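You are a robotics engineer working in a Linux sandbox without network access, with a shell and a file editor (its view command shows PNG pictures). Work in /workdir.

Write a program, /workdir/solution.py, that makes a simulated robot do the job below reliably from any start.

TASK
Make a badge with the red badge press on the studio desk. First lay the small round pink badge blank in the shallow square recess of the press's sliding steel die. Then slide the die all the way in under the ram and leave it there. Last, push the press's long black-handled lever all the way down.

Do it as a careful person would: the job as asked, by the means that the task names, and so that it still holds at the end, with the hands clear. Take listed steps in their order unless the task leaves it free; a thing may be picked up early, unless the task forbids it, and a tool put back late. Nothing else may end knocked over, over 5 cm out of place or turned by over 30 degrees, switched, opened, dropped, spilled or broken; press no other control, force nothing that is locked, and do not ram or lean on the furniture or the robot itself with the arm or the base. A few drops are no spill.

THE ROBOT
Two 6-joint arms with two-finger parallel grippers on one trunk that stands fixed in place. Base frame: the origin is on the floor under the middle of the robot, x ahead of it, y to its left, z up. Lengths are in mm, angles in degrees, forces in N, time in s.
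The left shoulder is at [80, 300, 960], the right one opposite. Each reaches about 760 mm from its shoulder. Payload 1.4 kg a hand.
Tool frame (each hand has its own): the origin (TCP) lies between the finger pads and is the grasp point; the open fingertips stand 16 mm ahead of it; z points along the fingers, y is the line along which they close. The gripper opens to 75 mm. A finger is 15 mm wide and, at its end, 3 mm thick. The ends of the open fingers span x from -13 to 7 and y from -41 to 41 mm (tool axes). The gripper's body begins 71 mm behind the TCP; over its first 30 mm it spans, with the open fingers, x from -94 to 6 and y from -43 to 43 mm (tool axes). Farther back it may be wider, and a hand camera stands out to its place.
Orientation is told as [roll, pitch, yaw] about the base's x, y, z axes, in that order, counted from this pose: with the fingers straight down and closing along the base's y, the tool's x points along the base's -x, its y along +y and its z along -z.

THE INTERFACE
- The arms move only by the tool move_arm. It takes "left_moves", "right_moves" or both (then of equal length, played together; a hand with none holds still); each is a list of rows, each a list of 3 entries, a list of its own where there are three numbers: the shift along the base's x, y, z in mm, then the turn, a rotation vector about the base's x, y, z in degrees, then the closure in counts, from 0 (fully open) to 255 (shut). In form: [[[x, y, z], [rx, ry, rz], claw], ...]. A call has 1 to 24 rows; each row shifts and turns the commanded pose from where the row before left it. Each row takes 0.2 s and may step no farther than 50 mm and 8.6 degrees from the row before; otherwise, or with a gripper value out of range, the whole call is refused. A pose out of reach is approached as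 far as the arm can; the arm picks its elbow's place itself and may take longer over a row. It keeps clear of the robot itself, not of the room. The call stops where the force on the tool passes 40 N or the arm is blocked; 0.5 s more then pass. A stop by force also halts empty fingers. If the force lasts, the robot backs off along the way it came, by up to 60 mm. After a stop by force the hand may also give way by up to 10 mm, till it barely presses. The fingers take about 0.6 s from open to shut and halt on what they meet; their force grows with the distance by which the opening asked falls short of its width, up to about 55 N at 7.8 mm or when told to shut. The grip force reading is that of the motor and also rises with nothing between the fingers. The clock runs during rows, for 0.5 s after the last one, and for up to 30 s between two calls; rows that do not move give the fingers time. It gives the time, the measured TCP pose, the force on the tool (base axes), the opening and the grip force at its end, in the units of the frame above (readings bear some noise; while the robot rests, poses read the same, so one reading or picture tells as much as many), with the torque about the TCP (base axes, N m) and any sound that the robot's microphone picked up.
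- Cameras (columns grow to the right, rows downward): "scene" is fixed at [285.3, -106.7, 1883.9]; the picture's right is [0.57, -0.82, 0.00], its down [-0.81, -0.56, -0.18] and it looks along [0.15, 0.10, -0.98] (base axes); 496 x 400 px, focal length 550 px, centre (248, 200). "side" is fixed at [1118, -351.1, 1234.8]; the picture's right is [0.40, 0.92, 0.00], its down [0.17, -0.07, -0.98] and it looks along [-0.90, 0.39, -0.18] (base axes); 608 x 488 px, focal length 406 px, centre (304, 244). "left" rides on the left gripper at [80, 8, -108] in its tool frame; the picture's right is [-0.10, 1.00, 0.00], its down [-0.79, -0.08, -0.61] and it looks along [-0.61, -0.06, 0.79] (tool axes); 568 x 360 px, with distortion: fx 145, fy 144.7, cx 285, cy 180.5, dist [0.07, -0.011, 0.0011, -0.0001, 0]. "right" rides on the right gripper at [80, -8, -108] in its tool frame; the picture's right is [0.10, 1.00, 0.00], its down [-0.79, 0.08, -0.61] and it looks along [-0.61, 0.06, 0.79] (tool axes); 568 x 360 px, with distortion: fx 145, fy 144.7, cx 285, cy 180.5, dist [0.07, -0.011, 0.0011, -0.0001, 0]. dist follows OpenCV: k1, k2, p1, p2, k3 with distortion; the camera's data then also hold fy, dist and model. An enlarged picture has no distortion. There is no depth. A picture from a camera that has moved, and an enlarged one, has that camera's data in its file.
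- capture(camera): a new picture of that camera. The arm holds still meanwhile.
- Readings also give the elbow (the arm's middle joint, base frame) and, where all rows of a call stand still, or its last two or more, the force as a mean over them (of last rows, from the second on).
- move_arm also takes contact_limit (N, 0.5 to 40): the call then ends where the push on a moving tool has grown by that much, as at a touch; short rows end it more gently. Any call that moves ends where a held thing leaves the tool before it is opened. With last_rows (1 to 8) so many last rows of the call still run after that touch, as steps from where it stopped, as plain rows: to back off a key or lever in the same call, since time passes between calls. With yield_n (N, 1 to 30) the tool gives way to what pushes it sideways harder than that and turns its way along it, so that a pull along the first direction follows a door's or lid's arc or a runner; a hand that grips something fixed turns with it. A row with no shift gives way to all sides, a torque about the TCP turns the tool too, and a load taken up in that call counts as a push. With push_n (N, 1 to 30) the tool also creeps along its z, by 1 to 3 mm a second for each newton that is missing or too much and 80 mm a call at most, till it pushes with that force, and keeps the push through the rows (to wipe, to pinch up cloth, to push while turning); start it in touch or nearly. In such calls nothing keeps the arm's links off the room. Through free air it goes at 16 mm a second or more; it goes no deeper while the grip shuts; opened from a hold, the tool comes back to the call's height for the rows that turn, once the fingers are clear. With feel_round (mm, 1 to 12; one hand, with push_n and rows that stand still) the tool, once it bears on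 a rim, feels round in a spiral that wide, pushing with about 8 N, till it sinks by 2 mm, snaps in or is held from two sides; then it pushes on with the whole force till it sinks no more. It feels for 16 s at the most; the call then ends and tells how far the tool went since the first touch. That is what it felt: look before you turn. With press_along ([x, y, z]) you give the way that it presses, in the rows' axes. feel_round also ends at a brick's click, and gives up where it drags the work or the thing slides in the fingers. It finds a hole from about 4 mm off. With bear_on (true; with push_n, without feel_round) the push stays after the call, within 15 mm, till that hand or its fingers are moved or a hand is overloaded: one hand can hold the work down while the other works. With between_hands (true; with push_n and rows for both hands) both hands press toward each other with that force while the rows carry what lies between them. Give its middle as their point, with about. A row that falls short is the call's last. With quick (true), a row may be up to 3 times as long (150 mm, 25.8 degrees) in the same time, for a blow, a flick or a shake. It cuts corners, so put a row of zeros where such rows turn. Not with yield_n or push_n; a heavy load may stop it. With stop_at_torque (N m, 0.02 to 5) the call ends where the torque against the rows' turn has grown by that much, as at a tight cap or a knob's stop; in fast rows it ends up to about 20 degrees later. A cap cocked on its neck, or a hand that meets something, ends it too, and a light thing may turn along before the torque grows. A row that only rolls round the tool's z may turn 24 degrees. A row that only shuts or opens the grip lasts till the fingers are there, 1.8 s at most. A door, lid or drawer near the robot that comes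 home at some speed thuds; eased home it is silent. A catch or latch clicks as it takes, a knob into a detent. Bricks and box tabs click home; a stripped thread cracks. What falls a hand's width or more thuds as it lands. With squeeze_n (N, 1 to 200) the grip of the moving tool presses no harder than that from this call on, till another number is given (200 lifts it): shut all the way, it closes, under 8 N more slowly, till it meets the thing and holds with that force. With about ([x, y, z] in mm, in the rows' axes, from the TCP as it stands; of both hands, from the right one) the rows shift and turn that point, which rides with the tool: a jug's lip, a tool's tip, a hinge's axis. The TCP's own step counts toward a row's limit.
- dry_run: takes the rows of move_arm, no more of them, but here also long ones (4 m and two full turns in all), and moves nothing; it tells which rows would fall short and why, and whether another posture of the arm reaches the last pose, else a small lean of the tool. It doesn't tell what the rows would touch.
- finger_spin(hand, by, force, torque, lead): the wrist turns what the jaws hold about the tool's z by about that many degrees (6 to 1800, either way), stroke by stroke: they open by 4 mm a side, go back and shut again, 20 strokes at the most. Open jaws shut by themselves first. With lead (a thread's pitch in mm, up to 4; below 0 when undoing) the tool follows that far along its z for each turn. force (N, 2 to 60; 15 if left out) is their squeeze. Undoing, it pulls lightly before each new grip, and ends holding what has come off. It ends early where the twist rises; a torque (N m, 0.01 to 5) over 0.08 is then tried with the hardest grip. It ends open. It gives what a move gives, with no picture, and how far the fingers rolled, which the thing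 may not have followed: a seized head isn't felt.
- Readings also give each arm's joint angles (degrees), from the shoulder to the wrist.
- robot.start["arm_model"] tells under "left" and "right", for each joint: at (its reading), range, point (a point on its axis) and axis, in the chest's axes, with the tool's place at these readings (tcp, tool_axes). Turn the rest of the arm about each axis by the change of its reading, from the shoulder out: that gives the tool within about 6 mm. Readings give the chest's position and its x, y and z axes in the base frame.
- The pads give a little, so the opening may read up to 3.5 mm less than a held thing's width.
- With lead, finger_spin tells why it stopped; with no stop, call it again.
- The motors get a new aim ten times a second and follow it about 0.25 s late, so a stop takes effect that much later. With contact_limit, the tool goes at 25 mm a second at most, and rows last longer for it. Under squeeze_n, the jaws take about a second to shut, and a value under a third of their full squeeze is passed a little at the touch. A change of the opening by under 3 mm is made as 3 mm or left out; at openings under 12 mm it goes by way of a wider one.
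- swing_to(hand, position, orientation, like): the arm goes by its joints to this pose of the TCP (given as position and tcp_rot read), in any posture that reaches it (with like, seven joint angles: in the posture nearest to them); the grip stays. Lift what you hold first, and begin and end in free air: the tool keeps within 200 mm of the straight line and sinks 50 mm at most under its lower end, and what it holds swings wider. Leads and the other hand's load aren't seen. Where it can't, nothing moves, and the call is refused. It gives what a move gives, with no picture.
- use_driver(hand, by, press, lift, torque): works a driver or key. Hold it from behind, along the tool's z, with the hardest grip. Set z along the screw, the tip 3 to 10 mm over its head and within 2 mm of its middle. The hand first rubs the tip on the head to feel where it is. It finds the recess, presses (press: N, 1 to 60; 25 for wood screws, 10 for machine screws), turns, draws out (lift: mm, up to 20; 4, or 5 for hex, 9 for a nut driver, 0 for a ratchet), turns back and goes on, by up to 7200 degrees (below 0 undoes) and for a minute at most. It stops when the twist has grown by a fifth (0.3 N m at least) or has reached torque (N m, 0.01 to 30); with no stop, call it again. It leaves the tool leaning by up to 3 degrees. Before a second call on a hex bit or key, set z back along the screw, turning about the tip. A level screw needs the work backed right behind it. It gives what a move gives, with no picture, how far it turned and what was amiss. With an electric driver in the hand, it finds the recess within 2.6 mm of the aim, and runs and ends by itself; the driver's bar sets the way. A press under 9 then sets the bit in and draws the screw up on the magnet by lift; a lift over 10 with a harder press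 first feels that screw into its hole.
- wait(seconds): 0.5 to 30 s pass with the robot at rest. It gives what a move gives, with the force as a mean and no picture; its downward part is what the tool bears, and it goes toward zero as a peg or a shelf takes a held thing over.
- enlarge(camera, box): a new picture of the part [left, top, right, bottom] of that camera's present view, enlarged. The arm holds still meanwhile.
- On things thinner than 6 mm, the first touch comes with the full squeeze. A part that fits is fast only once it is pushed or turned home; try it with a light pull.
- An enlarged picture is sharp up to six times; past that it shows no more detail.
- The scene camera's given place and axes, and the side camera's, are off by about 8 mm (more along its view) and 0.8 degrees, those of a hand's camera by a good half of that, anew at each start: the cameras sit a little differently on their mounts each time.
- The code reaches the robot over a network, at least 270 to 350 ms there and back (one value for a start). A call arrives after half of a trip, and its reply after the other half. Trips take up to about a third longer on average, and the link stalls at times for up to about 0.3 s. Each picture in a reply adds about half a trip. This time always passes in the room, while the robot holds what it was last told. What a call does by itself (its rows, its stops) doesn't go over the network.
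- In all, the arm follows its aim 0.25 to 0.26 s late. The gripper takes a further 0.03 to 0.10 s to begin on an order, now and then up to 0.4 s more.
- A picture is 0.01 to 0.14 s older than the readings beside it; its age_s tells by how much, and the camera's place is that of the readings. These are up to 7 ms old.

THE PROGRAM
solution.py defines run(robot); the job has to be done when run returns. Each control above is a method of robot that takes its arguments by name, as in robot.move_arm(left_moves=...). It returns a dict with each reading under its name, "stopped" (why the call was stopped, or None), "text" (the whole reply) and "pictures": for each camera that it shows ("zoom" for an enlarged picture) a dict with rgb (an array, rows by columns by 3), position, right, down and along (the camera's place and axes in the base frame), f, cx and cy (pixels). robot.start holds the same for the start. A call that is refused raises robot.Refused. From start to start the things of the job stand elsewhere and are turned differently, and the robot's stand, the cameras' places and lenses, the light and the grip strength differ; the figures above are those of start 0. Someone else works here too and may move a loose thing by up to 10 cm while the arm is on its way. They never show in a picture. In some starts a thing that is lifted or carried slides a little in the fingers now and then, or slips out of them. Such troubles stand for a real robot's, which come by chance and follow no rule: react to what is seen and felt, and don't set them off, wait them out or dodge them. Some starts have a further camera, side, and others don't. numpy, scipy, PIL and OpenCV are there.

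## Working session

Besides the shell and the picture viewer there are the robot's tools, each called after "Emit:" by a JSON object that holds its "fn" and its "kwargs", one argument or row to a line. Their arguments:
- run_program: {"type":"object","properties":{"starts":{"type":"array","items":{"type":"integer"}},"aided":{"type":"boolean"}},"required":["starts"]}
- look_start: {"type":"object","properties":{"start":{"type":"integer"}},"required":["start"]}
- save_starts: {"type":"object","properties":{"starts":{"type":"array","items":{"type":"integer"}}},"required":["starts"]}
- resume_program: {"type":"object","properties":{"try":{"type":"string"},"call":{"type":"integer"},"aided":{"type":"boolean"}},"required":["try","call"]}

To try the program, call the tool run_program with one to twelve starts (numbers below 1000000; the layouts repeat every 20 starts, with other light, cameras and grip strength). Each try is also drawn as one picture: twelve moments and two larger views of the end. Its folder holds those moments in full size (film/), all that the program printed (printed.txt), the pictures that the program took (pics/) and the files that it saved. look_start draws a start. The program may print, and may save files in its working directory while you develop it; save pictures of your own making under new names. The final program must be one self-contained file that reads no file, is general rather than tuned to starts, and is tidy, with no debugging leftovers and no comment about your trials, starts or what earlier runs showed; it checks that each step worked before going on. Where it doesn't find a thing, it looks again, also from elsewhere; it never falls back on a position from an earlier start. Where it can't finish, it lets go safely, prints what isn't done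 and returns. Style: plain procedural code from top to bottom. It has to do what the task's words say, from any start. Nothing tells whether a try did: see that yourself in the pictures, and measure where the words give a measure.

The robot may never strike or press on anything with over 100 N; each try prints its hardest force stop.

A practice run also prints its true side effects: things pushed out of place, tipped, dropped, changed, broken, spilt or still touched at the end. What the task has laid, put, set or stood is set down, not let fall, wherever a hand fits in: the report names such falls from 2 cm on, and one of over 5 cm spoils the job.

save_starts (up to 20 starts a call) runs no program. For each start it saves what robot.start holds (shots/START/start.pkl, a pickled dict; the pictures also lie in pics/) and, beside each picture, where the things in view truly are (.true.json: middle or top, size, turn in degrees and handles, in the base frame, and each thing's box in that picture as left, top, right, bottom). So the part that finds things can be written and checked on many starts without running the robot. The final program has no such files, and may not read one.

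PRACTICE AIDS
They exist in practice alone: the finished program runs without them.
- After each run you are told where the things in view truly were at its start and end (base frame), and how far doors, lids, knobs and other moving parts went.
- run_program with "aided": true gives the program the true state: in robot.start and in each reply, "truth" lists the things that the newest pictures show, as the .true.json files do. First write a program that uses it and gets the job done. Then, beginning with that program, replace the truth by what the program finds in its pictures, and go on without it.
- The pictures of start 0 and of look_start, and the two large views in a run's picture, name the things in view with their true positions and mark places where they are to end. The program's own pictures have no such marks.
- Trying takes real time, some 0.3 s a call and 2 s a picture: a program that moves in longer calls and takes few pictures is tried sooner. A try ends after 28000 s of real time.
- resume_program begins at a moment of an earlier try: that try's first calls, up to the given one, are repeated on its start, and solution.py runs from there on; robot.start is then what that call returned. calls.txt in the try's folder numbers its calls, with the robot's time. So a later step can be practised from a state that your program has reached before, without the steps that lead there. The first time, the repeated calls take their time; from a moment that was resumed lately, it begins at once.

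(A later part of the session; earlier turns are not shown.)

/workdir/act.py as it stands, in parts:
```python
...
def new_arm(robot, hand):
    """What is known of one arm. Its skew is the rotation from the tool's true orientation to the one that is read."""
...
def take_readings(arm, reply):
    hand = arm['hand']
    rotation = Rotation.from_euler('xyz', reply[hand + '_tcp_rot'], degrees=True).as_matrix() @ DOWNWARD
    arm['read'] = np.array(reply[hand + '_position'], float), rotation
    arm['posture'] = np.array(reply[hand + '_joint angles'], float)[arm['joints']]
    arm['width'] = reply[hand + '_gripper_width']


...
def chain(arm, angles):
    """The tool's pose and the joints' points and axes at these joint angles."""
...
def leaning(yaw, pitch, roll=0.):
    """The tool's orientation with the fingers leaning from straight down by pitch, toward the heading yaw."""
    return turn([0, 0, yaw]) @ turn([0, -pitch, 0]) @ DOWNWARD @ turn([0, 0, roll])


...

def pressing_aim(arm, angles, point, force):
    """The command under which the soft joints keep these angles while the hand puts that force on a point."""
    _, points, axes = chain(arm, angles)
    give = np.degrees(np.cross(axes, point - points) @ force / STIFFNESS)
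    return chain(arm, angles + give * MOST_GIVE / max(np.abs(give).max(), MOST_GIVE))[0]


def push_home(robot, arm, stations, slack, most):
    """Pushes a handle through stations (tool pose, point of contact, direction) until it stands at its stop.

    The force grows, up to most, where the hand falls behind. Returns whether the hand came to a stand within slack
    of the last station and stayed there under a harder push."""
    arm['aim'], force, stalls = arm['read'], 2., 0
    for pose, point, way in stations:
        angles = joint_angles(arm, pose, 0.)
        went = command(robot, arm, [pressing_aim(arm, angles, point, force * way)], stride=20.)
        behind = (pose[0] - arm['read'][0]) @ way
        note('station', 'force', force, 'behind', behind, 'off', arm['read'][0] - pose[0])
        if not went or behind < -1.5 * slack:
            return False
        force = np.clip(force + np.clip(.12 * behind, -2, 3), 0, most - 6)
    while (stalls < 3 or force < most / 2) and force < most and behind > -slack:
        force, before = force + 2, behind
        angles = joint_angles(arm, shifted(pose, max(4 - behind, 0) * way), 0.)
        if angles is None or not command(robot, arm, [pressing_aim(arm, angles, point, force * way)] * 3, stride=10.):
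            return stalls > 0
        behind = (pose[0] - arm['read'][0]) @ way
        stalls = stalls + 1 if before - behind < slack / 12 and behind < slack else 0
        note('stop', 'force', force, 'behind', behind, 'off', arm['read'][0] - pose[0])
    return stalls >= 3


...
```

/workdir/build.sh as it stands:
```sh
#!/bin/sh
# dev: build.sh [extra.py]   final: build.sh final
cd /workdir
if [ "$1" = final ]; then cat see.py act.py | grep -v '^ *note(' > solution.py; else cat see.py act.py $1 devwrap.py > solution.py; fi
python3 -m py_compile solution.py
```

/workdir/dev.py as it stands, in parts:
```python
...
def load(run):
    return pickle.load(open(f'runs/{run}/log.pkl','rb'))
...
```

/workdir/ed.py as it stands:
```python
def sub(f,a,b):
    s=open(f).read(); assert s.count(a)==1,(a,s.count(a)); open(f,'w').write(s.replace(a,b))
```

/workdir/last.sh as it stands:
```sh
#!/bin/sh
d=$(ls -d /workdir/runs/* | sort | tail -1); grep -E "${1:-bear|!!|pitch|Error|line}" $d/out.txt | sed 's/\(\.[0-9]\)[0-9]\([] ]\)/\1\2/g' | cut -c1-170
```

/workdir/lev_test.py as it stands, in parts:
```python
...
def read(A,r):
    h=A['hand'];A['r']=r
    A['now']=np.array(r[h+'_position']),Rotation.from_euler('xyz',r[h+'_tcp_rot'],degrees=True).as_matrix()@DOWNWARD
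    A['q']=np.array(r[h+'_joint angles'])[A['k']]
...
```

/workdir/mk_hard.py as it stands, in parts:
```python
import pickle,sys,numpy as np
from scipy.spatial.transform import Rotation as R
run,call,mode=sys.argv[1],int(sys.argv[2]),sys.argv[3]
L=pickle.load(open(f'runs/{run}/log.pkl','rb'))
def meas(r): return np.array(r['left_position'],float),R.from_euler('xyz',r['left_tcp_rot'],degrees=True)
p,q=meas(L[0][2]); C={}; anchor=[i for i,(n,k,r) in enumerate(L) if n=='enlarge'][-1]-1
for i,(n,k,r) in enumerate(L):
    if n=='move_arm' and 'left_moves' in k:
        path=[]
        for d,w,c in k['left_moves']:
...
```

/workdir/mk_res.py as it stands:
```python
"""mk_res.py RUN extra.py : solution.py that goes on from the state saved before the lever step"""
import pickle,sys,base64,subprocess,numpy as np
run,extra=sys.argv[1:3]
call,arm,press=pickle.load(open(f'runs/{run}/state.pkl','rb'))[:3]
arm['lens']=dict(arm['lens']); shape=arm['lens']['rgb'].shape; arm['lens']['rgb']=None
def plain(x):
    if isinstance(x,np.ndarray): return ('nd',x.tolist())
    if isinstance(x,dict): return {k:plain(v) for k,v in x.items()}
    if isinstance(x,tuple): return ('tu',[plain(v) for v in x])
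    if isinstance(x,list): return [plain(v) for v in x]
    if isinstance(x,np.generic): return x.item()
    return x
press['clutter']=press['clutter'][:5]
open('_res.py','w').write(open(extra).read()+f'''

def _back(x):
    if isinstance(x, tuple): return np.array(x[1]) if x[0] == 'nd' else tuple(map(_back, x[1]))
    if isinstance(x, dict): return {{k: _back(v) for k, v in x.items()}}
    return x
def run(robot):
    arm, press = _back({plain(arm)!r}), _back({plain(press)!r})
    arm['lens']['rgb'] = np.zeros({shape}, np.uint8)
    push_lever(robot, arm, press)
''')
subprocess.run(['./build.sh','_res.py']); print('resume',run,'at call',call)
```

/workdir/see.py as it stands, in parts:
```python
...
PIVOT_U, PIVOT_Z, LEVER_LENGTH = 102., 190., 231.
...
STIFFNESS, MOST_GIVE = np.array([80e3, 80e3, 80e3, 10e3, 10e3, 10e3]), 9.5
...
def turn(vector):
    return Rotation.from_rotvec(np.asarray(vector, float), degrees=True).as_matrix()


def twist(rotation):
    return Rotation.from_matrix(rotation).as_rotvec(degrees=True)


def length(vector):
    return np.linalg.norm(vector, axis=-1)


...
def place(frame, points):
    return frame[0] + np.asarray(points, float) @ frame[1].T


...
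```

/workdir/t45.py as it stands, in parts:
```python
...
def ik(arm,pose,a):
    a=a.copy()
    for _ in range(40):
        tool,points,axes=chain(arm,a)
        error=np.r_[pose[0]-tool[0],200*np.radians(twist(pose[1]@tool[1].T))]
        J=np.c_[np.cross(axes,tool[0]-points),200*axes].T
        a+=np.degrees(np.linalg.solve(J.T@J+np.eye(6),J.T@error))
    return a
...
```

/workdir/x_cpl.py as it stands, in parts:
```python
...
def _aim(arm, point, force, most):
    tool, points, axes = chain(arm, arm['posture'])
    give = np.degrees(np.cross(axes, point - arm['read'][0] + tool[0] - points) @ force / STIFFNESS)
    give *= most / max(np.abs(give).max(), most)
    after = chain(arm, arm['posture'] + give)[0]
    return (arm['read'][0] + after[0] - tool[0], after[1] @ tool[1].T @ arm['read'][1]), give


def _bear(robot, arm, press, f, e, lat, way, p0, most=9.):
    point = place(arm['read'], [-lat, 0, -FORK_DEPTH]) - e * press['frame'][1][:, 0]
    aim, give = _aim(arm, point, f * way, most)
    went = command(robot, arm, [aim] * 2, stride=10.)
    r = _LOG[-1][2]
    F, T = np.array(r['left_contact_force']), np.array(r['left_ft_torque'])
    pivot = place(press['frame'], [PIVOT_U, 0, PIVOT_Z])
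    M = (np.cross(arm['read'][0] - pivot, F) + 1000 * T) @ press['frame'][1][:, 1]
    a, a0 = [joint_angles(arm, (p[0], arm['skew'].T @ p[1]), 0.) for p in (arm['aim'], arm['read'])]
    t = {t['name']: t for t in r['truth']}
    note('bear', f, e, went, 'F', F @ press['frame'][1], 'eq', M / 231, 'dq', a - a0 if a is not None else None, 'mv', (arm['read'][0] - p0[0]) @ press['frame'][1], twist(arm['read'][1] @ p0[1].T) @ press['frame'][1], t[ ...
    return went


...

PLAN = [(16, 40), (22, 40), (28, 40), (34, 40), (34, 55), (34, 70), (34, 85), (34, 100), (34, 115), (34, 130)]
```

```bash
cd /workdir && cat > t46.py <<'E'
import pickle,sys,re,glob,numpy as np
exec(open('t45.py').read().split('for run in')[0])
class Rb: pass
for run in sys.argv[1:]:
    src,run=run.split(':') if ':' in run else (run,run)
    L=pickle.load(open(f'runs/{src}/log.pkl','rb'))
    if src!=run:
        call=pickle.load(open(f'runs/{src}/state.pkl','rb'))[0]
        L=L[:call+1]+pickle.load(open(f'runs/{run}/log.pkl','rb'))[1:]
    rb=Rb(); rb.start=L[0][2]; arm=new_arm(rb,'left'); p,q=arm['read']; prev=None; D=[];T=[];out=[]
    for i,(n,k,r) in enumerate(L):
        if n!='move_arm' or 'left_moves' not in k: continue
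        P=[]
        for d,w,c in k['left_moves']:
            p,q=p+d,turn(w)@q; P.append((p,q))
        if r['stopped']:
            row=int(re.search(r'row (\d+)',r['text'].split('stopped')[1])[1])
            take_readings(arm,prev); a0=ik(arm,arm['read'],arm['posture'])
            out.append(f'  BLOCK {i} row {row} of {len(P)} dq {ik(arm,P[row-1],a0)-a0} dp {length(P[row-1][0]-arm["read"][0]):.0f} rot {length(twist(P[row-1][1]@arm["read"][1].T)):.1f}')
            break
        take_readings(arm,r); a0=ik(arm,arm['read'],arm['posture']); dq=ik(arm,(p,q),a0)-a0
        tool,pts,ax=chain(arm,arm['posture'])
        tau=-(np.cross(ax,tool[0]-pts)@r['left_contact_force']/1000+ax@r['left_ft_torque'])
        D.append(dq);T.append(tau)
        out.append(f'  ok {i} dq {dq} dp {length(p-arm["read"][0]):.0f} rot {length(twist(q@arm["read"][1].T)):.1f} tau/K {np.degrees(tau*1000/STIFFNESS)}')
        prev=r
    D,T=np.array(D),np.array(T)
    f=np.array([np.polyfit(np.radians(D[:,j]),T[:,j],1) for j in range(6)])
    print(run,'K',f[:,0],'off deg',np.degrees(f[:,1]/f[:,0]),'res',np.array([np.degrees(np.std(np.polyval(f[j],np.radians(D[:,j]))-T[:,j])/f[j,0]) for j in range(6)]))
    print('\n'.join(out[-4:]))
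E
python3 t46.py 052_start311:053_start311 052_start311 052_start301 052_start300 052_start304 052_start322
```

```text
053_start311 K [90.5 79.7 78.5 14.8 10.8 13.8] off deg [-0.2 -0.6  0.1 -2.   0.4 -0.2] res [0.3 0.9 0.9 3.9 1.2 0.5]
  ok 111 dq [ 0.   8.2  3.9  4.  -3.3  2.2] dp 124 rot 16.7 tau/K [-0.1  8.4  4.6  6.5 -3.6  3. ]
  ok 112 dq [ 0.1  7.   3.1  4.8 -3.5  2.8] dp 109 rot 15.7 tau/K [ 0.1  6.2  2.8  0.5 -4.4  2.5]
  ok 113 dq [ 0.1  9.7  2.6  7.7 -4.6  3.6] dp 140 rot 21.1 tau/K [-0.4  8.9  5.   8.6 -3.7  4.4]
  BLOCK 114 row 3 of 3 dq [ 0.2 11.4  1.6  9.8 -5.3  3.3] dp 155 rot 23.8
052_start311 K [87.5 75.3 72.  11.9 10.6 10.6] off deg [-0.2 -0.6  0.  -2.8  0.3 -0.3] res [0.3 0.9 1.  4.9 1.2 0.7]
  ok 112 dq [ 0.3  7.8  2.7  8.2 -3.3  2.5] dp 121 rot 19.2 tau/K [-0.2  6.8  3.6  3.8 -3.   1.6]
  ok 113 dq [ 0.3  7.7  4.   8.2 -3.7  2.7] dp 128 rot 20.5 tau/K [ 0.3  7.1  3.8  3.9 -4.4  1.9]
  ok 114 dq [ 0.4  8.5  2.9  9.4 -3.9  2.6] dp 130 rot 21.4 tau/K [-0.1  7.5  4.3  7.9 -3.3  2.5]
  BLOCK 115 row 3 of 3 dq [ 0.4 10.1  0.1 11.8 -4.1  2.6] dp 133 rot 22.5
052_start301 K [23.1 80.2 75.4 12.9  5.3 11.2] off deg [ 0.2 -0.1 -0.3 -1.4  1.   0.2] res [0.9 0.9 1.1 4.6 2.1 0.9]
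  ok 111 dq [-1.2  7.6  5.   4.5 -8.3  1.2] dp 108 rot 19.2 tau/K [-0.3  7.8  4.7  5.3 -4.5  2. ]
  ok 112 dq [-1.2  9.3  6.   6.3 -9.9  1.8] dp 131 rot 24.0 tau/K [-0.2  9.6  5.8  7.4 -6.5  2.8]
  ok 113 dq [-1.1  9.9  6.1  6.1 -9.8  1.6] dp 135 rot 24.3 tau/K [ 0.3 10.   5.7  5.5 -7.8  2.3]
  BLOCK 114 row 3 of 3 dq [-1.1 10.   6.   6.1 -9.8  1.5] dp 135 rot 24.4
052_start300 K [59.6 78.1 71.3 14.4  8.5 10.7] off deg [ 0.  -0.5 -0.1 -2.2 -0.1 -0.1] res [0.3 0.9 1.  4.2 1.  0.6]
  ok 92 dq [-0.1  8.8  5.6  5.2 -5.3  1.2] dp 122 rot 20.3 tau/K [ 0.1  8.3  4.3  1.5 -5.   0.3]
  ok 93 dq [-0.1  9.8  5.4  6.5 -5.8  1.4] dp 131 rot 22.6 tau/K [ 0.   9.4  5.4  6.2 -5.   1.3]
  ok 94 dq [-0.1 10.1  5.3  6.2 -5.8  1.2] dp 132 rot 22.4 tau/K [ 0.1  9.   4.7  1.5 -5.   0.5]
  BLOCK 95 row 3 of 3 dq [-0.2 11.4  3.1  7.5 -6.1  0.8] dp 132 rot 22.9
052_start304 K [72.7 81.5 63.8 10.6 10.3  8.6] off deg [ 0.1 -0.3 -0.3 -2.6 -0.  -0.1] res [0.3 0.7 1.  4.9 1.1 0.8]
  ok 119 dq [-0.1  7.4  5.7  5.7 -4.   1.6] dp 130 rot 19.1 tau/K [ 0.2  7.   3.5  2.  -4.4  0.8]
  ok 120 dq [-0.1  7.3  5.8  7.1 -4.   2.2] dp 136 rot 20.7 tau/K [ 0.1  7.6  4.1  5.4 -4.4  2.3]
  ok 121 dq [-0.   6.5  5.2  5.3 -3.6  2.1] dp 120 rot 17.5 tau/K [ 0.2  6.8  3.3  3.2 -4.6  2. ]
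  BLOCK 122 row 6 of 6 dq [ 0.1  9.6  3.9  9.5 -4.9  2.8] dp 152 rot 23.7
052_start322 K [ 2.  59.1 65.8 13.7  8.3  9. ] off deg [-2.1  0.4 -1.2  0.1 -1.4 -0.2] res [7.2 0.6 1.  2.1 1.2 0.7]
  ok 329 dq [ 1.   3.   5.5  1.4 -2.2  0.8] dp 59 rot 10.1 tau/K [-0.2  2.4  2.9  3.2 -3.4  0.8]
  ok 330 dq [ 1.  -0.9  3.3  0.4  1.9  0.1] dp 21 rot 3.2 tau/K [ 0.1 -0.4 -0.2 -0.6  0.7 -0.3]
  ok 331 dq [ 0.7 -0.9  3.2 -2.8  2.2 -0.8] dp 7 rot 2.2 tau/K [-0.2 -0.5 -1.  -4.3  1.  -1.1]
  ok 333 dq [ 1.8 -1.5  3.8 -1.6  3.   0.2] dp 12 rot 2.1 tau/K [-0.   0.4  1.2  4.6 -1.7  1.6]
```

```bash
cd /workdir && python3 - <<'E'
from ed import sub
sub('act.py', """def pressing_aim(arm, angles, point, force):
    \"\"\"The command under which the soft joints keep these angles while the hand puts that force on a point.\"\"\"
    _, points, axes = chain(arm, angles)
    give = np.degrees(np.cross(axes, point - points) @ force / STIFFNESS)
    return chain(arm, angles + give * MOST_GIVE / max(np.abs(give).max(), MOST_GIVE))[0]
""", """def pressing_aim(arm, angles, point, force):
    \"\"\"The command under which the soft joints keep these angles while the hand puts that force on a point.\"\"\"
    _, points, axes = chain(arm, angles)
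    give = np.degrees(np.cross(axes, point - points) @ force / STIFFNESS)
    return chain(arm, angles + give * MOST_GIVE / max(np.abs(give).max(), MOST_GIVE))[0]


def trailing(free, aim):
    \"\"\"A command that also allows for how the tool trailed when the arm was in this free state.\"\"\"
    return free['aim'][0] + aim[0] - free['read'][0], aim[1] @ free['read'][1].T @ free['aim'][1]
""")
sub('act.py', "    arm['aim'], force, stalls = arm['read'], 2., 0\n", "    free, force, stalls = dict(arm), 2., 0\n")
sub('act.py', "[pressing_aim(arm, angles, point, force * way)], stride=20.)", "[trailing(free, pressing_aim(arm, angles, point, force * way))], stride=20.)")
sub('act.py', "[pressing_aim(arm, angles, point, force * way)] * 3, stride=10.)", "[trailing(free, pressing_aim(arm, angles, point, force * way))] * 3, stride=10.)")
sub('mk_res.py', "arm['lens']=dict", """from scipy.spatial.transform import Rotation as R
L=pickle.load(open(f'runs/{run}/log.pkl','rb')); r=L[0][2]
p,q=np.array(r['left_position']),R.from_euler('xyz',r['left_tcp_rot'],degrees=True).as_matrix()@np.diag([-1.,1,-1])
for n,k,r in L[:call+1]:
    if n=='move_arm':
        for d,w,c in k.get('left_moves',[]): p,q=p+d,R.from_rotvec(w,degrees=True).as_matrix()@q
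arm['aim']=p,q
arm['lens']=dict""")
sub('x_cpl.py', "most=9.):\n    point", "most=9.3):\n    point")
E
python3 mk_res.py 052_start311 x_cpl.py
```

```text
resume 052_start311 at call 93
```

Emit:
{"fn": "resume_program", "kwargs": {
  "try": "052_start311",
  "call": 93,
  "aided": true
}}

```text
start 311: the program ran to its end; ended at 192 s after 25 calls; force stops 0; side effects: none; picture: runs/054_start311/film.png
truly, at the start (base frame, mm): badge blank middle [628.0, 181.0, 747.0], turned 128.0 degrees; badge press die cup top [573.0, -78.0, 782.0], turned -135.0 degrees; badge press die middle [570.0, -75.0, 774.0], slid to 0.0 (shut 0.0, open 115.0); badge press lever middle [628.0, -133.0, 1084.0], turned to -0.0 degrees (shut 0.0, open 55.0); plectrum middle [425.0, -126.0, 746.0], turned -135.0 degrees; badge press ram middle [654.0, -159.0, 845.0], slid to 0.0 (shut 0.0, open 29.0); badge press middle [629.0, -134.0, 840.0], turned -135.0 degrees
truly, at the end (base frame, mm): badge blank middle [654.0, -159.0, 784.0], turned 74.0 degrees; badge press die cup top [654.0, -159.0, 782.0], turned -135.0 degrees; badge press die middle [651.0, -156.0, 774.0], slid to 115.0 (shut 0.0, open 115.0); badge press lever middle [629.0, -134.0, 1084.0], turned to -0.0 degrees (shut 0.0, open 55.0); badge press ram middle [654.0, -159.0, 845.0], slid to 0.0 (shut 0.0, open 29.0); badge press middle [629.0, -134.0, 840.0], turned -135.0 degrees; keyboard pitch wheel middle [822.0, -56.0, 804.0], turned to -0.0 degrees (shut -40.0, open 40.0); keyboard modulation wheel middle [837.0, -71.0, 804.0], turned to -0.0 degrees (shut -40.0, open 40.0); c two key middle [855.0, -93.0, 798.0], slid to -0.0 (shut 0.0, open 9.0); d two key middle [867.0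, -116.0, 798.0], slid to -0.0 (shut 0.0, open 9.0); plectrum middle [425.0, -126.0, 746.0], turned -135.0 degrees; c sharp two key middle [886.0, -81.0, 804.0], slid to -0.0 (shut 0.0, open 9.0); e two key middle [890.0, -129.0, 798.0], slid to -0.0 (shut 0.0, open 9.0); d sharp two key middle [902.0, -98.0, 804.0], slid to -0.0 (shut 0.0, open 9.0); f two key middle [904.0, -143.0, 798.0], slid to -0.0 (shut 0.0, open 9.0); g two key middle [917.0, -166.0, 798.0], slid to -0.0 (shut 0.0, open 9.0)
truly, parts that move: badge press die slides from 0 (shut) to 115 (open) mm: 0 at the start, 0 to 115 on the way, 115 at the end; badge press lever turns from 0 (shut) to 55 (open) degrees: -0 at the start, -0 to 51.2 on the way, -0 at the end; badge press ram slides from 0 (shut) to 29 (open) mm: 0 at the start, 0 to 27 on the way, 0 at the end; keyboard pitch wheel turns from -40 (shut) to 40 (open) degrees: -0 at the start, -0 to -0 on the way, -0 at the end; keyboard modulation wheel turns from -40 (shut) to 40 (open) degrees: -0 at the start, -0 to -0 on the way, -0 at the end; c two key slides from 0 (shut) to 9 (open) mm: -0 at the start, -0 to -0 on the way, -0 at the end; d two key slides from 0 (shut) to 9 (open) mm: -0 at the start, -0 to -0 on the way, -0 at the end; c sharp two key slides from 0 (shut) to 9 (open) mm: -0 at the start, -0 to -0 on the way, -0 at the end
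(784.0, -0.0, [629.0, -134.0, 840.0])
```

```bash
cd /workdir && ./last.sh
```

```text
#19 pitch 30.4 17.6 51.50
#20 bear 16 40 True F [-0.7 0.4 15.5] eq 15.2 dq [-0.0 6.4 2.9 6.2 -3.4 2.7] mv [-0.2 0.3 1.3] [0.2 -0.2 -0.3] 51.1 47.70
#21   !! ['stopped in row 5 (left hand): the arm was blocked; the commanded pose is now the measured one']
#21 bear 22 40 False F [-5.0 -0.4 5.0] eq 6.9 dq [0.0 0.0 0.0 0.0 0.0 0.0] mv [5.4 2.4 26.1] [1.6 -3.4 -1.0] 46.0 48.60
```

```bash
cd /workdir && sed -i 's/out\[-4:\]/out[-int(os.environ.get("N",4)):]/; s/^import pickle,sys/import os,pickle,sys/' t46.py && N=14 python3 t46.py 052_start311:054_start311; N=34 python3 t46.py 052_start304 | cut -c1-70 | head -14; python3 - <<'E'
import pickle
L=pickle.load(open('/workdir/runs/054_start311/log.pkl','rb'))
for i in range(16,23): print(i,L[i][2]['clock'],L[i][2]['left_joint angles'],L[i][2]['left_position'],[[round(x,1) for x in a] for a in L[i][1]['left_moves'][0][:2]],len(L[i][1]['left_moves']))
E
```

```text
054_start311 K [92.8 76.2 76.9 14.1 11.2 13. ] off deg [-0.2 -0.6  0.1 -2.2  0.3 -0.2] res [0.3 0.9 0.9 4.2 1.2 0.6]
  ok 101 dq [0.2 1.5 0.5 6.9 0.2 1.1] dp 51 rot 9.0 tau/K [ 0.1  1.8  2.3 11.8  1.5  2. ]
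  ok 102 dq [ 0.1  1.6  2.2  6.8 -0.1  1.4] dp 64 rot 10.8 tau/K [-0.3  2.7  2.6 12.5  1.1  2.6]
  ok 103 dq [ 0.2  2.8  1.6  6.7 -0.3  1.6] dp 69 rot 11.2 tau/K [-0.1  2.5  2.1  8.7 -0.4  2. ]
  ok 104 dq [-0.   3.2  2.7  6.9 -0.9  1.7] dp 81 rot 13.0 tau/K [-0.2  3.4  2.2  7.  -0.4  2.3]
  ok 105 dq [ 0.2  4.9  2.2  6.3 -1.2  1.9] dp 89 rot 13.5 tau/K [-0.1  4.   2.2  4.  -1.3  1.5]
  ok 106 dq [ 0.1  5.6  1.3  4.2 -1.8  1.7] dp 81 rot 11.4 tau/K [ 0.2  4.1  1.5 -3.  -2.2  0.1]
  ok 107 dq [ 0.2  5.9  1.3  2.2 -1.9  0.8] dp 77 rot 9.7 tau/K [ 0.2  4.7  1.8 -2.6 -2.4  0.4]
  ok 108 dq [ 0.1  5.7  0.9  0.4 -2.2  0.5] dp 68 rot 7.4 tau/K [ 0.3  4.   0.9 -8.6 -3.7 -1. ]
  ok 109 dq [ 0.1  6.7  1.9  1.1 -2.6  0.6] dp 86 rot 10.0 tau/K [-0.3  6.8  3.7  5.6 -2.3  1.5]
  ok 110 dq [ 0.1  7.6  2.4  2.3 -3.   0.9] dp 102 rot 12.7 tau/K [-0.3  7.7  4.2  6.2 -2.6  1.7]
  ok 111 dq [ 0.1  8.3  3.4  2.9 -3.4  1.1] dp 117 rot 15.0 tau/K [ 0.   8.6  4.7  6.9 -3.6  2.1]
  ok 112 dq [ 0.1  7.8  4.3  3.6 -3.3  2.2] dp 123 rot 16.3 tau/K [ 0.2  7.4  3.4  0.3 -4.5  1.9]
  ok 113 dq [-0.   6.5  2.9  6.3 -3.5  2.7] dp 107 rot 16.3 tau/K [-0.   6.4  3.9  8.7 -3.3  3.8]
  BLOCK 114 row 5 of 5 dq [-0.1  8.2  5.   8.  -4.8  3.2] dp 144 rot 22.1
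052_start304 K [72.7 81.5 63.8 10.6 10.3  8.6] off deg [ 0.1 -0.3 -0.3
  ok 88 dq [-0.2  3.2  1.9  7.5 -0.7  1.8] dp 74 rot 12.7 tau/K [-0.1 
  ok 89 dq [-0.3  4.   2.2  6.7 -1.1  1.8] dp 79 rot 13.0 tau/K [ 0.2 
  ok 90 dq [-0.2  4.3  2.8  4.4 -1.6  1.8] dp 77 rot 11.7 tau/K [ 0.3 
  ok 91 dq [-0.3  4.   3.8  1.8 -1.9  1.2] dp 73 rot 9.8 tau/K [-0.3  
  ok 92 dq [-0.3  4.7  3.2  3.8 -2.4  1.5] dp 82 rot 12.0 tau/K [ 0.  
  ok 93 dq [-0.3  6.4  3.7  5.  -2.8  1.5] dp 105 rot 15.4 tau/K [-0.7
  ok 94 dq [-0.3  7.3  4.1  6.1 -3.1  1.6] dp 120 rot 17.8 tau/K [ 0. 
  ok 95 dq [-0.3  7.7  4.8  6.4 -3.4  1.6] dp 129 rot 19.3 tau/K [-0.3
  ok 96 dq [-0.3  6.9  4.4  7.1 -3.7  2. ] dp 121 rot 18.9 tau/K [-0.1
  ok 97 dq [-0.4  7.2  5.3  7.6 -4.   2.2] dp 130 rot 20.7 tau/K [-0.3
  ok 98 dq [-0.4  7.6  5.4  7.7 -4.3  2.2] dp 133 rot 21.3 tau/K [-0.5
  ok 99 dq [-0.4  7.7  5.8  7.6 -4.6  2.1] dp 135 rot 21.7 tau/K [-0. 
  ok 100 dq [-0.4  8.3  5.2  8.2 -4.8  2. ] dp 138 rot 22.3 tau/K [-0.
16 167.5 [43.0, 55.3, 0.0, 48.2, 47.5, 90.3, -90.3] [534.1, -80.1, 902.0] [[-2.4, 1.8, -6.0], [0.4, 0.6, 0.0]] 5
17 169.2 [43.0, 55.3, 0.0, 48.3, 47.4, 90.3, -90.2] [533.8, -80.1, 901.1] [[-4.1, 3.0, -7.2], [0.7, 1.1, 0.1]] 4
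18 171.0 [42.9, 55.5, 0.0, 47.9, 47.9, 90.3, -90.2] [533.5, -79.4, 900.3] [[-4.2, 3.1, -6.7], [0.7, 1.1, 0.1]] 4
19 172.3 [42.9, 55.8, 0.0, 47.2, 47.0, 90.2, -91.2] [538.0, -83.7, 903.7] [[0.0, 0.0, 0.0], [0.0, 0.0, 0.0]] 1
20 173.8 [42.9, 55.5, 0.0, 47.7, 46.8, 90.2, -91.6] [538.1, -83.3, 905.0] [[0.2, 0.5, 9.4], [-0.2, -0.1, 0.1]] 3
21 176.3 [42.9, 53.0, 0.0, 48.6, 44.9, 91.1, -92.8] [543.6, -85.8, 929.8] [[-4.8, 3.3, -7.3], [0.7, 1.3, 0.1]] 5
22 179.1 [42.9, 55.6, 0.0, 47.1, 49.4, 90.5, -92.1] [533.4, -77.9, 902.0] [[-3.9, 2.9, -7.8], [0.9, 1.3, 0.0]] 10
```

```bash
cd /workdir && python3 - <<'E'
from ed import sub
sub('x_cpl.py', "    after = chain(arm, arm['posture'] + give)[0]\n", "    give *= 130 / max(length(chain(arm, arm['posture'] + give)[0][0] - tool[0]), 130)\n    after = chain(arm, arm['posture'] + give)[0]\n")
sub('x_cpl.py', "PLAN = [(16, 40), (22, 40), (28, 40), (34, 40), (34, 55), (34, 70), (34, 85), (34, 100), (34, 115), (34, 130)]", "PLAN = [(16, 60), (22, 60), (28, 60), (34, 75), (34, 90), (34, 105), (34, 120), (34, 135), (34, 150)]")
E
python3 mk_res.py 052_start311 x_cpl.py
```

```text
resume 052_start311 at call 93
```

Emit:
{"fn": "resume_program", "kwargs": {
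  "try": "052_start311",
  "call": 93,
  "aided": true
}}

```text
start 311: the program ran to its end; ended at 199 s after 31 calls; force stops 0; side effects: none; picture: runs/055_start311/film.png
truly, at the start (base frame, mm): badge blank middle [628.0, 181.0, 747.0], turned 128.0 degrees; badge press die cup top [573.0, -78.0, 782.0], turned -135.0 degrees; badge press die middle [570.0, -75.0, 774.0], slid to 0.0 (shut 0.0, open 115.0); badge press lever middle [628.0, -133.0, 1084.0], turned to -0.0 degrees (shut 0.0, open 55.0); plectrum middle [425.0, -126.0, 746.0], turned -135.0 degrees; badge press ram middle [654.0, -159.0, 845.0], slid to 0.0 (shut 0.0, open 29.0); badge press middle [629.0, -134.0, 840.0], turned -135.0 degrees
truly, at the end (base frame, mm): badge blank middle [654.0, -159.0, 784.0], turned 74.0 degrees; badge press die cup top [654.0, -159.0, 782.0], turned -135.0 degrees; badge press die middle [651.0, -156.0, 774.0], slid to 115.0 (shut 0.0, open 115.0); badge press lever middle [629.0, -134.0, 1084.0], turned to -0.0 degrees (shut 0.0, open 55.0); badge press ram middle [654.0, -159.0, 845.0], slid to 0.0 (shut 0.0, open 29.0); badge press middle [629.0, -134.0, 840.0], turned -135.0 degrees; keyboard pitch wheel middle [822.0, -56.0, 804.0], turned to -0.0 degrees (shut -40.0, open 40.0); keyboard modulation wheel middle [837.0, -71.0, 804.0], turned to -0.0 degrees (shut -40.0, open 40.0); plectrum middle [425.0, -126.0, 746.0], turned -135.0 degrees; c two key middle [855.0, -93.0, 798.0], slid to -0.0 (shut 0.0, open 9.0); d two key middle [867.0, -116.0, 798.0], slid to -0.0 (shut 0.0, open 9.0); c sharp two key middle [886.0, -81.0, 804.0], slid to -0.0 (shut 0.0, open 9.0); e two key middle [890.0, -129.0, 798.0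], slid to -0.0 (shut 0.0, open 9.0); d sharp two key middle [902.0, -98.0, 804.0], slid to -0.0 (shut 0.0, open 9.0); f two key middle [904.0, -143.0, 798.0], slid to -0.0 (shut 0.0, open 9.0); g two key middle [917.0, -166.0, 798.0], slid to -0.0 (shut 0.0, open 9.0)
truly, parts that move: badge press die slides from 0 (shut) to 115 (open) mm: 0 at the start, 0 to 115 on the way, 115 at the end; badge press lever turns from 0 (shut) to 55 (open) degrees: -0 at the start, -0 to 51.2 on the way, -0 at the end; badge press ram slides from 0 (shut) to 29 (open) mm: 0 at the start, 0 to 27 on the way, 0 at the end; keyboard pitch wheel turns from -40 (shut) to 40 (open) degrees: -0 at the start, -0 to -0 on the way, -0 at the end; keyboard modulation wheel turns from -40 (shut) to 40 (open) degrees: -0 at the start, -0 to -0 on the way, -0 at the end; c two key slides from 0 (shut) to 9 (open) mm: -0 at the start, -0 to -0 on the way, -0 at the end; d two key slides from 0 (shut) to 9 (open) mm: -0 at the start, -0 to -0 on the way, -0 at the end; c sharp two key slides from 0 (shut) to 9 (open) mm: -0 at the start, -0 to -0 on the way, -0 at the end
(784.0, -0.0, [629.0, -134.0, 840.0])
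```

```bash
cd /workdir && ./last.sh
```

```text
#18 pitch 30.9 17.6 50.90
#19 bear 16 60 True F [-4.5 0.8 15.0] eq 14.1 dq [0.0 6.1 2.9 4.4 -3.4 2.8] mv [0.3 0.3 1.6] [0.2 -0.3 -0.4] 51.1 48.90
#20 bear 22 60 True F [-0.1 0.4 20.9] eq 21.8 dq [-0.0 8.6 2.2 7.5 -4.3 3.5] mv [0.1 -0.2 0.2] [0.1 -0.9 -0.8] 51.2 50.90
#21 bear 28 60 True F [-2.5 -0.0 20.4] eq 21.4 dq [-0.0 7.8 4.2 6.1 -4.4 3.4] mv [0.4 -0.4 0.2] [0.1 -1.1 -1.0] 51.2 51.60
#22 bear 34 75 True F [-5.5 -1.1 21.0] eq 21.4 dq [0.0 8.5 3.1 6.0 -4.5 3.8] mv [1.9 -0.6 0.4] [0.0 -2.0 -1.4] 51.2 53.50
#23 bear 34 90 True F [-5.8 -0.5 21.9] eq 23.3 dq [-0.0 9.1 2.6 5.0 -4.6 3.7] mv [2.5 -1.1 0.7] [-0.2 -3.0 -1.6] 51.2 55.20
#24 bear 34 105 True F [-10.3 -1.4 21.5] eq 22.5 dq [-0.0 9.0 3.4 2.9 -5.0 3.8] mv [3.8 -1.5 1.0] [-0.5 -3.9 -1.7] 51.2 56.90
#25 bear 34 120 True F [-10.1 -0.1 23.8] eq 25.1 dq [-0.0 9.5 3.0 1.5 -5.5 4.2] mv [4.8 -2.0 1.5] [-0.6 -5.0 -1.8] 51.2 58.80
#26 bear 34 135 True F [-13.6 -0.7 25.3] eq 26.8 dq [-0.0 9.8 3.3 -0.6 -6.0 4.6] mv [6.0 -1.7 1.7] [-0.6 -6.1 -1.8] 51.2 60.60
#27 bear 34 150 True F [-19.3 -1.2 25.6] eq 25.3 dq [-0.1 9.4 3.7 -3.3 -6.3 4.7] mv [6.8 -1.9 -1.4] [-0.7 -6.7 -1.7] 51.2 61.90
```

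```bash
cd /workdir && grep -n "def hand_hulls" -A16 see.py; grep -n "def press_parts" -A22 see.py; ls runs/055_start311/film; python3 -c "
import pickle
L=pickle.load(open('runs/052_start311/log.pkl','rb'))
print(L[0][2]['arm_model']['right'])"
```

```text
417:def hand_hulls(width):
418-    """Corners, in tool axes, of convex shapes that hold the two fingers and the gripper's body."""
419-    sections = ((17, -6, 6, 0, 3.5), (-20, -30, 7, -1, 11), (-71, -94, 7, -3, 26))
420-    fingers = [np.array([[x, side * (width / 2 + y), z] for z, *spans in sections for x in spans[:2] for y in spans[2:]])
421-               for side in (-1, 1)]
422-    return fingers + [np.array([[x, y, z] for x in (-94, 8) for y in (-50, 50) for z in (-71, -105)])]
423-
424-
425-def cover(picture, eye, shapes, margin):
426-    """Marks the pixels behind these convex shapes as hidden."""
427-    hidden = picture.setdefault('hidden', np.zeros(picture['rgb'].shape[:2], np.float32))
428-    for corners in shapes:
429-        hull = cv2.convexHull(np.clip(pixels(picture, eye, corners), -5000, 5000).astype(np.int32))
430-        cv2.fillConvexPoly(hidden, hull, 1)
431-        cv2.polylines(hidden, [hull], True, 1, 1 + 2 * margin)
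432-
433-
132:def press_parts(slide):
133-    """Boxes (low corner, high corner, rounding, colour, outline points per edge) and upright posts."""
134-    die = DIE_U + slide
135-    boxes = [((-140, -75, 0), (140, 75, 16), 4, RED, (90, 50, 6)),
136-             ((-130.1, 36.4, 16), (70.5, 44.15, 24), 1, STEEL, (70, 3, 2)),
137-             ((-130.1, -44.15, 16), (70.5, -36.4, 24), 1, STEEL, (70, 3, 2)),
138-             ((die - 33.65, -33.65, 16), (die + 33.65, 33.65, DIE_TOP), 2, STEEL, (30, 30, 8)),
139-             ((die - 62.05, -11.7, 28), (die - 33.65, 11.7, 38), 1.5, BLACK, (10, 8, 2)),
140-             ((81, -21.7, 16), (125, 21.7, 190), 4, RED, (8, 8, 30)),
141-             ((15.3, -21.9, 115.6), (85, 21.9, 150), 4, RED, (12, 8, 8))]
142-    posts = [(KNOB_U + slide, 7.8, 38, KNOB_TOP, BLACK), (35, 24, 60, 80, STEEL), (35, 8, 80, 180, STEEL)]
143-    return boxes, posts
144-
145-
146-def first_hit(parts, origin, rays, skip=-1):
147-    """Distance to, and colour of, the first part that each ray meets."""
148-    rays = np.where(np.abs(rays) < 1e-9, 1e-9, rays)
149-    far = np.where(rays[:, 2] < 0, -origin[2] / rays[:, 2], 1e6)
150-    colour = np.where(rays[:, 2] < 0, WOOD, NOTHING)
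151-    spans = []
152-    for low, high, _, kind, _ in parts[0]:
153-        a, b = (low - origin) / rays, (high - origin) / rays
154-        spans.append((np.minimum(a, b).max(1), np.maximum(a, b).min(1), kind))
00_140s.png
01_151s.png
02_151s.png
03_160s.png
04_160s.png
05_168s.png
06_168s.png
07_177s.png
08_177s.png
09_192s.png
10_192s.png
11_199s.png
{'at': [-0.32, 26.82, 0.0, 93.27, 59.85, 89.59, -0.34], 'range': [[-148.0, 173.0], [-88.0, 118.0], [0.0, 0.0], [2.0, 175.0], [-88.0, 88.0], [2.0, 178.0], [-118.0, 118.0]], 'point': [[60.0, -300.0, -40.9], [80.0, -300.1, 0.0], [80.0, -300.1, 0.0], [199.1, -300.8, 235.6], [441.2, -302.1, 164.6], [480.8, -302.4, 90.7], [441.3, -301.9, 55.3]], 'axis': [[0.0, 0.0, 1.0], [0.0056, 1.0, 0.0], [0.0, 0.0, 0.0], [0.0056, 1.0, 0.0], [0.0056, 1.0, 0.0], [-1.0, 0.0056, -0.001], [0.001, 0.0072, -1.0]], 'slides': [False, False, False, False, False, False, False], 'tcp': [397.4, -301.0, -75.7], 'tool_axes': [[-1.0, -0.0004, -0.001], [-0.0004, 1.0, 0.0072], [0.001, 0.0072, -1.0]]}
```

View /workdir/runs/055_start311/film.png

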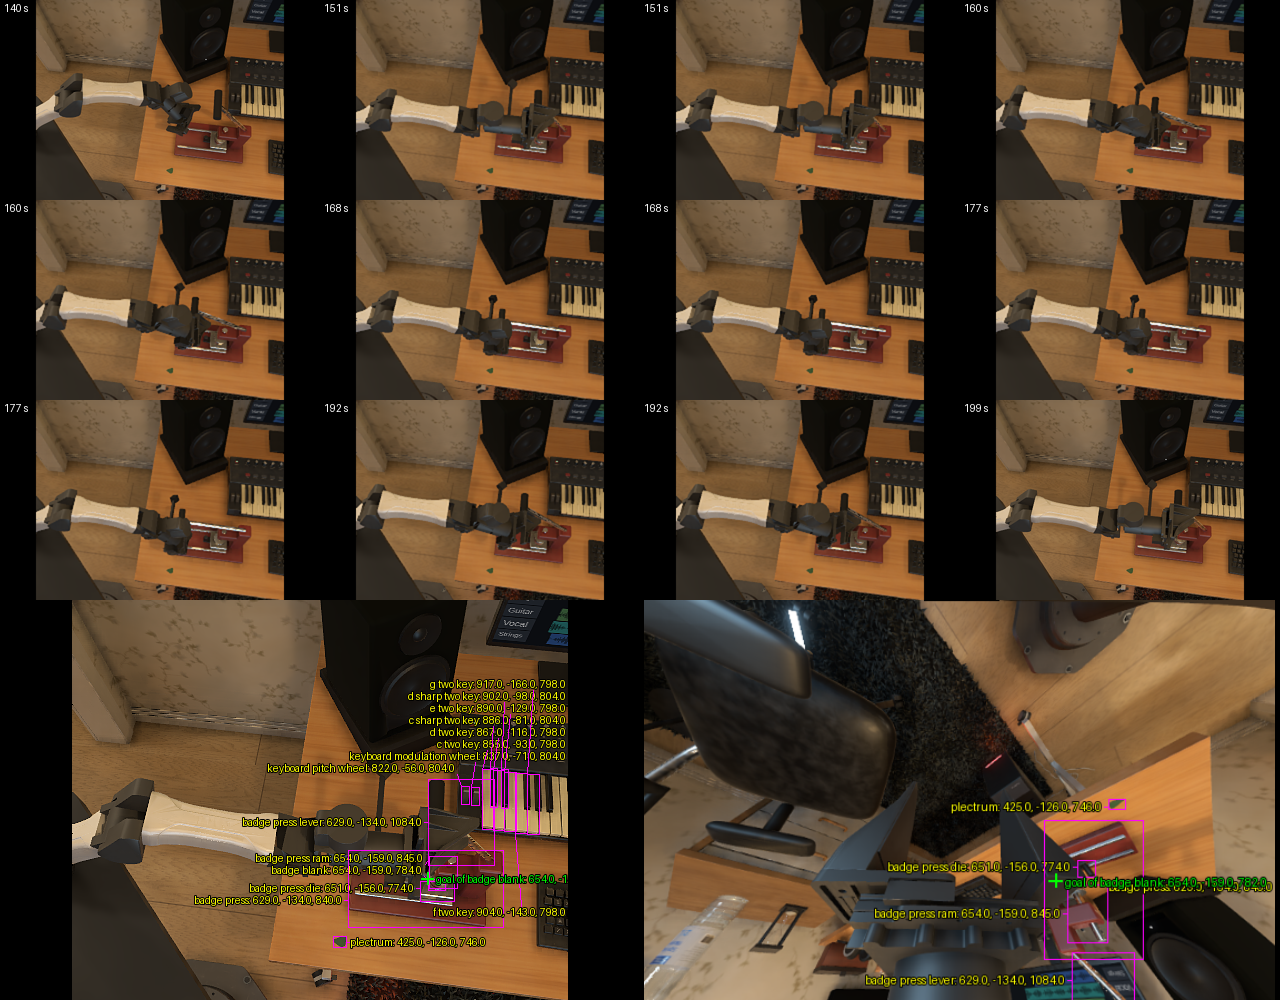

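```bash
cd /workdir && cat > x_dry.py <<'E'


def _rows(arm, poses, claw):
    rows, last = [], arm['read']
    for p in poses:
        rows.append([(p[0] - last[0]).tolist(), twist(p[1] @ last[1].T).tolist(), claw]); last = p
    return rows


def run(robot):
    L, R = new_arm(robot, 'left'), new_arm(robot, 'right')
    frame = np.array([559., -134., 745.]), turn([0, 0, -45])
    def at(v, r=231): return place(frame, [PIVOT_U - r, v, 205])
    first = True
    for name, ld, lp, ls, kind, tilt, sp in [('a', 12, 35, 0, 'end', 20, 40), ('b', 12, 40, 0, 'end', 25, 40), ('c', 12, 35, 10, 'end', 20, 40), ('d', 30, 35, 0, 'end', 20, 40),
                                   ('e', 56, 30, 0, 'end', 20, 40), ('f', 12, 35, 0, 'end', 0, 40), ('g', 56, 30, 0, 161, 0, 28), ('h', 56, 30, 0, 131, 0, 28), ('i', 56, 30, 0, 191, 0, 28)]:
        rl = frame[1] @ turn([0, -lp, 0]) @ turn([-ls, 0, 0]) @ leaning(0, 0, -90)
        pl = at(33) + ld * rl[:, 2], rl
        if kind == 'end':
            rr = frame[1] @ turn([0, tilt, 0]) @ leaning(90, sp); pr = at(-36) + 12 * rr[:, 2]
        else:
            rr = frame[1] @ leaning(90, sp, 90)
            if rr[:, 0] @ frame[1][:, 0] > 0: rr = frame[1] @ leaning(90, sp, -90)
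            pr = at(0, kind) + 12 * rr[:, 2]
        backs = [130, 100, 80, 60, 50, 40, 30, 20, 10, 0, -10, -20]
        r = robot.dry_run(left_moves=_rows(L, [pl] * 13, 190), right_moves=_rows(R, [R['read']] + [(pr - b * rr[:, 2], rr) for b in backs], 100))
        print(name, r['text'][:700] if first else r['text'][:330]); first = False
E
./build.sh x_dry.py
```

```text
(no output)
```

Emit:
{"fn": "run_program", "kwargs": {
  "starts": [300],
  "aided": true
}}

```text
start 300: the program ran to its end; ended at 3 s after 9 calls; force stops 0; side effects: badger die was not taken as far as it goes; picture: runs/056_start300/film.png
truly, at the start (base frame, mm): badge blank middle [556.0, 42.0, 747.0], turned 167.0 degrees; badge press die cup top [502.0, -78.0, 782.0], turned -135.0 degrees; badge press die middle [499.0, -75.0, 774.0], slid to 0.0 (shut 0.0, open 115.0); badge press lever middle [558.0, -133.0, 1084.0], turned to -0.0 degrees (shut 0.0, open 55.0); plectrum middle [354.0, -126.0, 746.0], turned -135.0 degrees; badge press ram middle [583.0, -159.0, 845.0], slid to 0.0 (shut 0.0, open 29.0); badge press middle [559.0, -134.0, 840.0], turned -135.0 degrees; near monitor speaker middle [799.0, 279.0, 960.0], turned -14.0 degrees; speaker wedge middle [793.0, 254.0, 781.0], turned -14.0 degrees; keyboard pitch wheel middle [752.0, -56.0, 804.0], turned to -0.0 degrees (shut -40.0, open 40.0); keyboard modulation wheel middle [767.0, -71.0, 804.0], turned to -0.0 degrees (shut -40.0, open 40.0); c two key middle [784.0, -93.0, 798.0], slid to -0.0 (shut 0.0, open 9.0); d two key middle [796.0, -116.0, 798.0], slid to -0.0 (shut 0.0, open 9.0)
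truly, at the end (base frame, mm): badge blank middle [556.0, 42.0, 747.0], turned 167.0 degrees; badge press die cup top [502.0, -78.0, 782.0], turned -135.0 degrees; badge press die middle [499.0, -75.0, 774.0], slid to 0.0 (shut 0.0, open 115.0); badge press lever middle [558.0, -133.0, 1084.0], turned to -0.0 degrees (shut 0.0, open 55.0); plectrum middle [354.0, -126.0, 746.0], turned -135.0 degrees; badge press ram middle [583.0, -159.0, 845.0], slid to 0.0 (shut 0.0, open 29.0); badge press middle [559.0, -134.0, 840.0], turned -135.0 degrees; near monitor speaker middle [799.0, 279.0, 960.0], turned -14.0 degrees; speaker wedge middle [793.0, 254.0, 781.0], turned -14.0 degrees; keyboard pitch wheel middle [752.0, -56.0, 804.0], turned to -0.0 degrees (shut -40.0, open 40.0); keyboard modulation wheel middle [767.0, -71.0, 804.0], turned to -0.0 degrees (shut -40.0, open 40.0); c two key middle [784.0, -93.0, 798.0], slid to -0.0 (shut 0.0, open 9.0); d two key middle [796.0, -116.0, 798.0], slid to -0.0 (shut 0.0, open 9.0)
truly, parts that move: badge press die slides from 0 (shut) to 115 (open) mm: 0 at the start, 0 to 0 on the way, 0 at the end; badge press lever turns from 0 (shut) to 55 (open) degrees: -0 at the start, -0 to -0 on the way, -0 at the end; badge press ram slides from 0 (shut) to 29 (open) mm: 0 at the start, 0 to 0 on the way, 0 at the end; keyboard pitch wheel turns from -40 (shut) to 40 (open) degrees: -0 at the start, -0 to -0 on the way, -0 at the end; keyboard modulation wheel turns from -40 (shut) to 40 (open) degrees: -0 at the start, -0 to -0 on the way, -0 at the end; c two key slides from 0 (shut) to 9 (open) mm: -0 at the start, -0 to -0 on the way, -0 at the end; d two key slides from 0 (shut) to 9 (open) mm: -0 at the start, -0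 to -0 on the way, -0 at the end
a every row is in reach
b every row is in reach
c every row is in reach
d every row is in reach
e every row is in reach
f every row is in reach
g every row is in reach
h every row is in reach
i every row is in reach
```

```bash
cd /workdir && cat > x_dry.py <<'E'


def _rows(arm, poses, claw):
    rows, last = [], arm['read']
    for p in poses:
        rows.append([(p[0] - last[0]).tolist(), twist(p[1] @ last[1].T).tolist(), claw]); last = p
    return rows


def run(robot):
    L, R = new_arm(robot, 'left'), new_arm(robot, 'right')
    for name, rl, rr in [('side by side', leaning(0, 20), leaning(0, 20)), ('cameras in', leaning(0, 20, -90), leaning(0, 20, 90)), ('backs in', leaning(0, 20, 90), leaning(0, 20, -90)), ('tips', leaning(-70, 70), leaning(70, 70))]:
        gaps = np.arange(280, -1, -20) if name != 'tips' else np.arange(100, -181, -20)
        r = robot.dry_run(left_moves=_rows(L, [(np.array([450., 0, 930]), rl)] * 16, 190), right_moves=_rows(R, [R['read']] + [(np.array([450., -g, 930]), rr) for g in gaps], 100))
        print(name, r['text'][:420])
E
./build.sh x_dry.py
```

```text
(no output)
```

Emit:
{"fn": "run_program", "kwargs": {
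  "starts": [304],
  "aided": true
}}

```text
start 304: the program ran to its end; ended at 2 s after 4 calls; force stops 0; side effects: badger die was not taken as far as it goes; picture: runs/057_start304/film.png
truly, at the start (base frame, mm): badge blank middle [513.0, 114.0, 747.0], turned -107.0 degrees; badge press die cup top [537.0, -113.0, 782.0], turned -135.0 degrees; badge press die middle [534.0, -110.0, 774.0], slid to 0.0 (shut 0.0, open 115.0); badge press lever middle [593.0, -169.0, 1084.0], turned to -0.0 degrees (shut 0.0, open 55.0); plectrum middle [389.0, -162.0, 746.0], turned -135.0 degrees; badge press ram middle [619.0, -194.0, 845.0], slid to 0.0 (shut 0.0, open 29.0); badge press middle [594.0, -170.0, 840.0], turned -135.0 degrees; near monitor speaker middle [834.0, 244.0, 960.0], turned -14.0 degrees
truly, at the end (base frame, mm): badge blank middle [513.0, 114.0, 747.0], turned -107.0 degrees; badge press die cup top [537.0, -113.0, 782.0], turned -135.0 degrees; badge press die middle [534.0, -110.0, 774.0], slid to 0.0 (shut 0.0, open 115.0); badge press lever middle [593.0, -169.0, 1084.0], turned to -0.0 degrees (shut 0.0, open 55.0); plectrum middle [389.0, -162.0, 746.0], turned -135.0 degrees; badge press ram middle [619.0, -194.0, 845.0], slid to 0.0 (shut 0.0, open 29.0); badge press middle [594.0, -170.0, 840.0], turned -135.0 degrees; near monitor speaker middle [834.0, 244.0, 960.0], turned -14.0 degrees
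truly, parts that move: badge press die slides from 0 (shut) to 115 (open) mm: 0 at the start, 0 to 0 on the way, 0 at the end; badge press lever turns from 0 (shut) to 55 (open) degrees: -0 at the start, -0 to -0 on the way, -0 at the end; badge press ram slides from 0 (shut) to 29 (open) mm: 0 at the start, 0 to 0 on the way, 0 at the end
side by side right hand would fall short: row 10, 11, 12, 13, 14, 15, 16 (row 10: the arm would meet the other arm; short by 14.0 mm and 0.0 degrees; another posture of the arm reaches the last pose)
cameras in left hand would fall short: row 1, 2, 3, 4, 5, 6, 7, 8, 9, 10, 11, 12, 13, 14, 15, 16 (row 1: joint 6 at its end (1 is at the shoulder); short by 19.0 mm and 6.0 degrees; no clear posture reaches the last pose from here; it does with the tool turned by [-28.0, 0.0, -10.0] degrees about the base axes)
right hand would fall short: row 13, 14, 15, 16 (row 13: joint 6 at its end (1 is at the shoulder); short by 6.0 mm an
backs in right hand would fall short: row 6, 7, 8, 9, 10, 11, 12, 13, 14, 15, 16 (row 6: the arm would meet the other arm; short by 21.0 mm and 0.0 degrees; another posture of the arm reaches the last pose)
tips right hand would fall short: row 12, 13, 14, 15, 16 (row 12: the arm would meet the other arm; short by 10.0 mm and 0.0 degrees; another posture of the arm reaches the last pose)
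```

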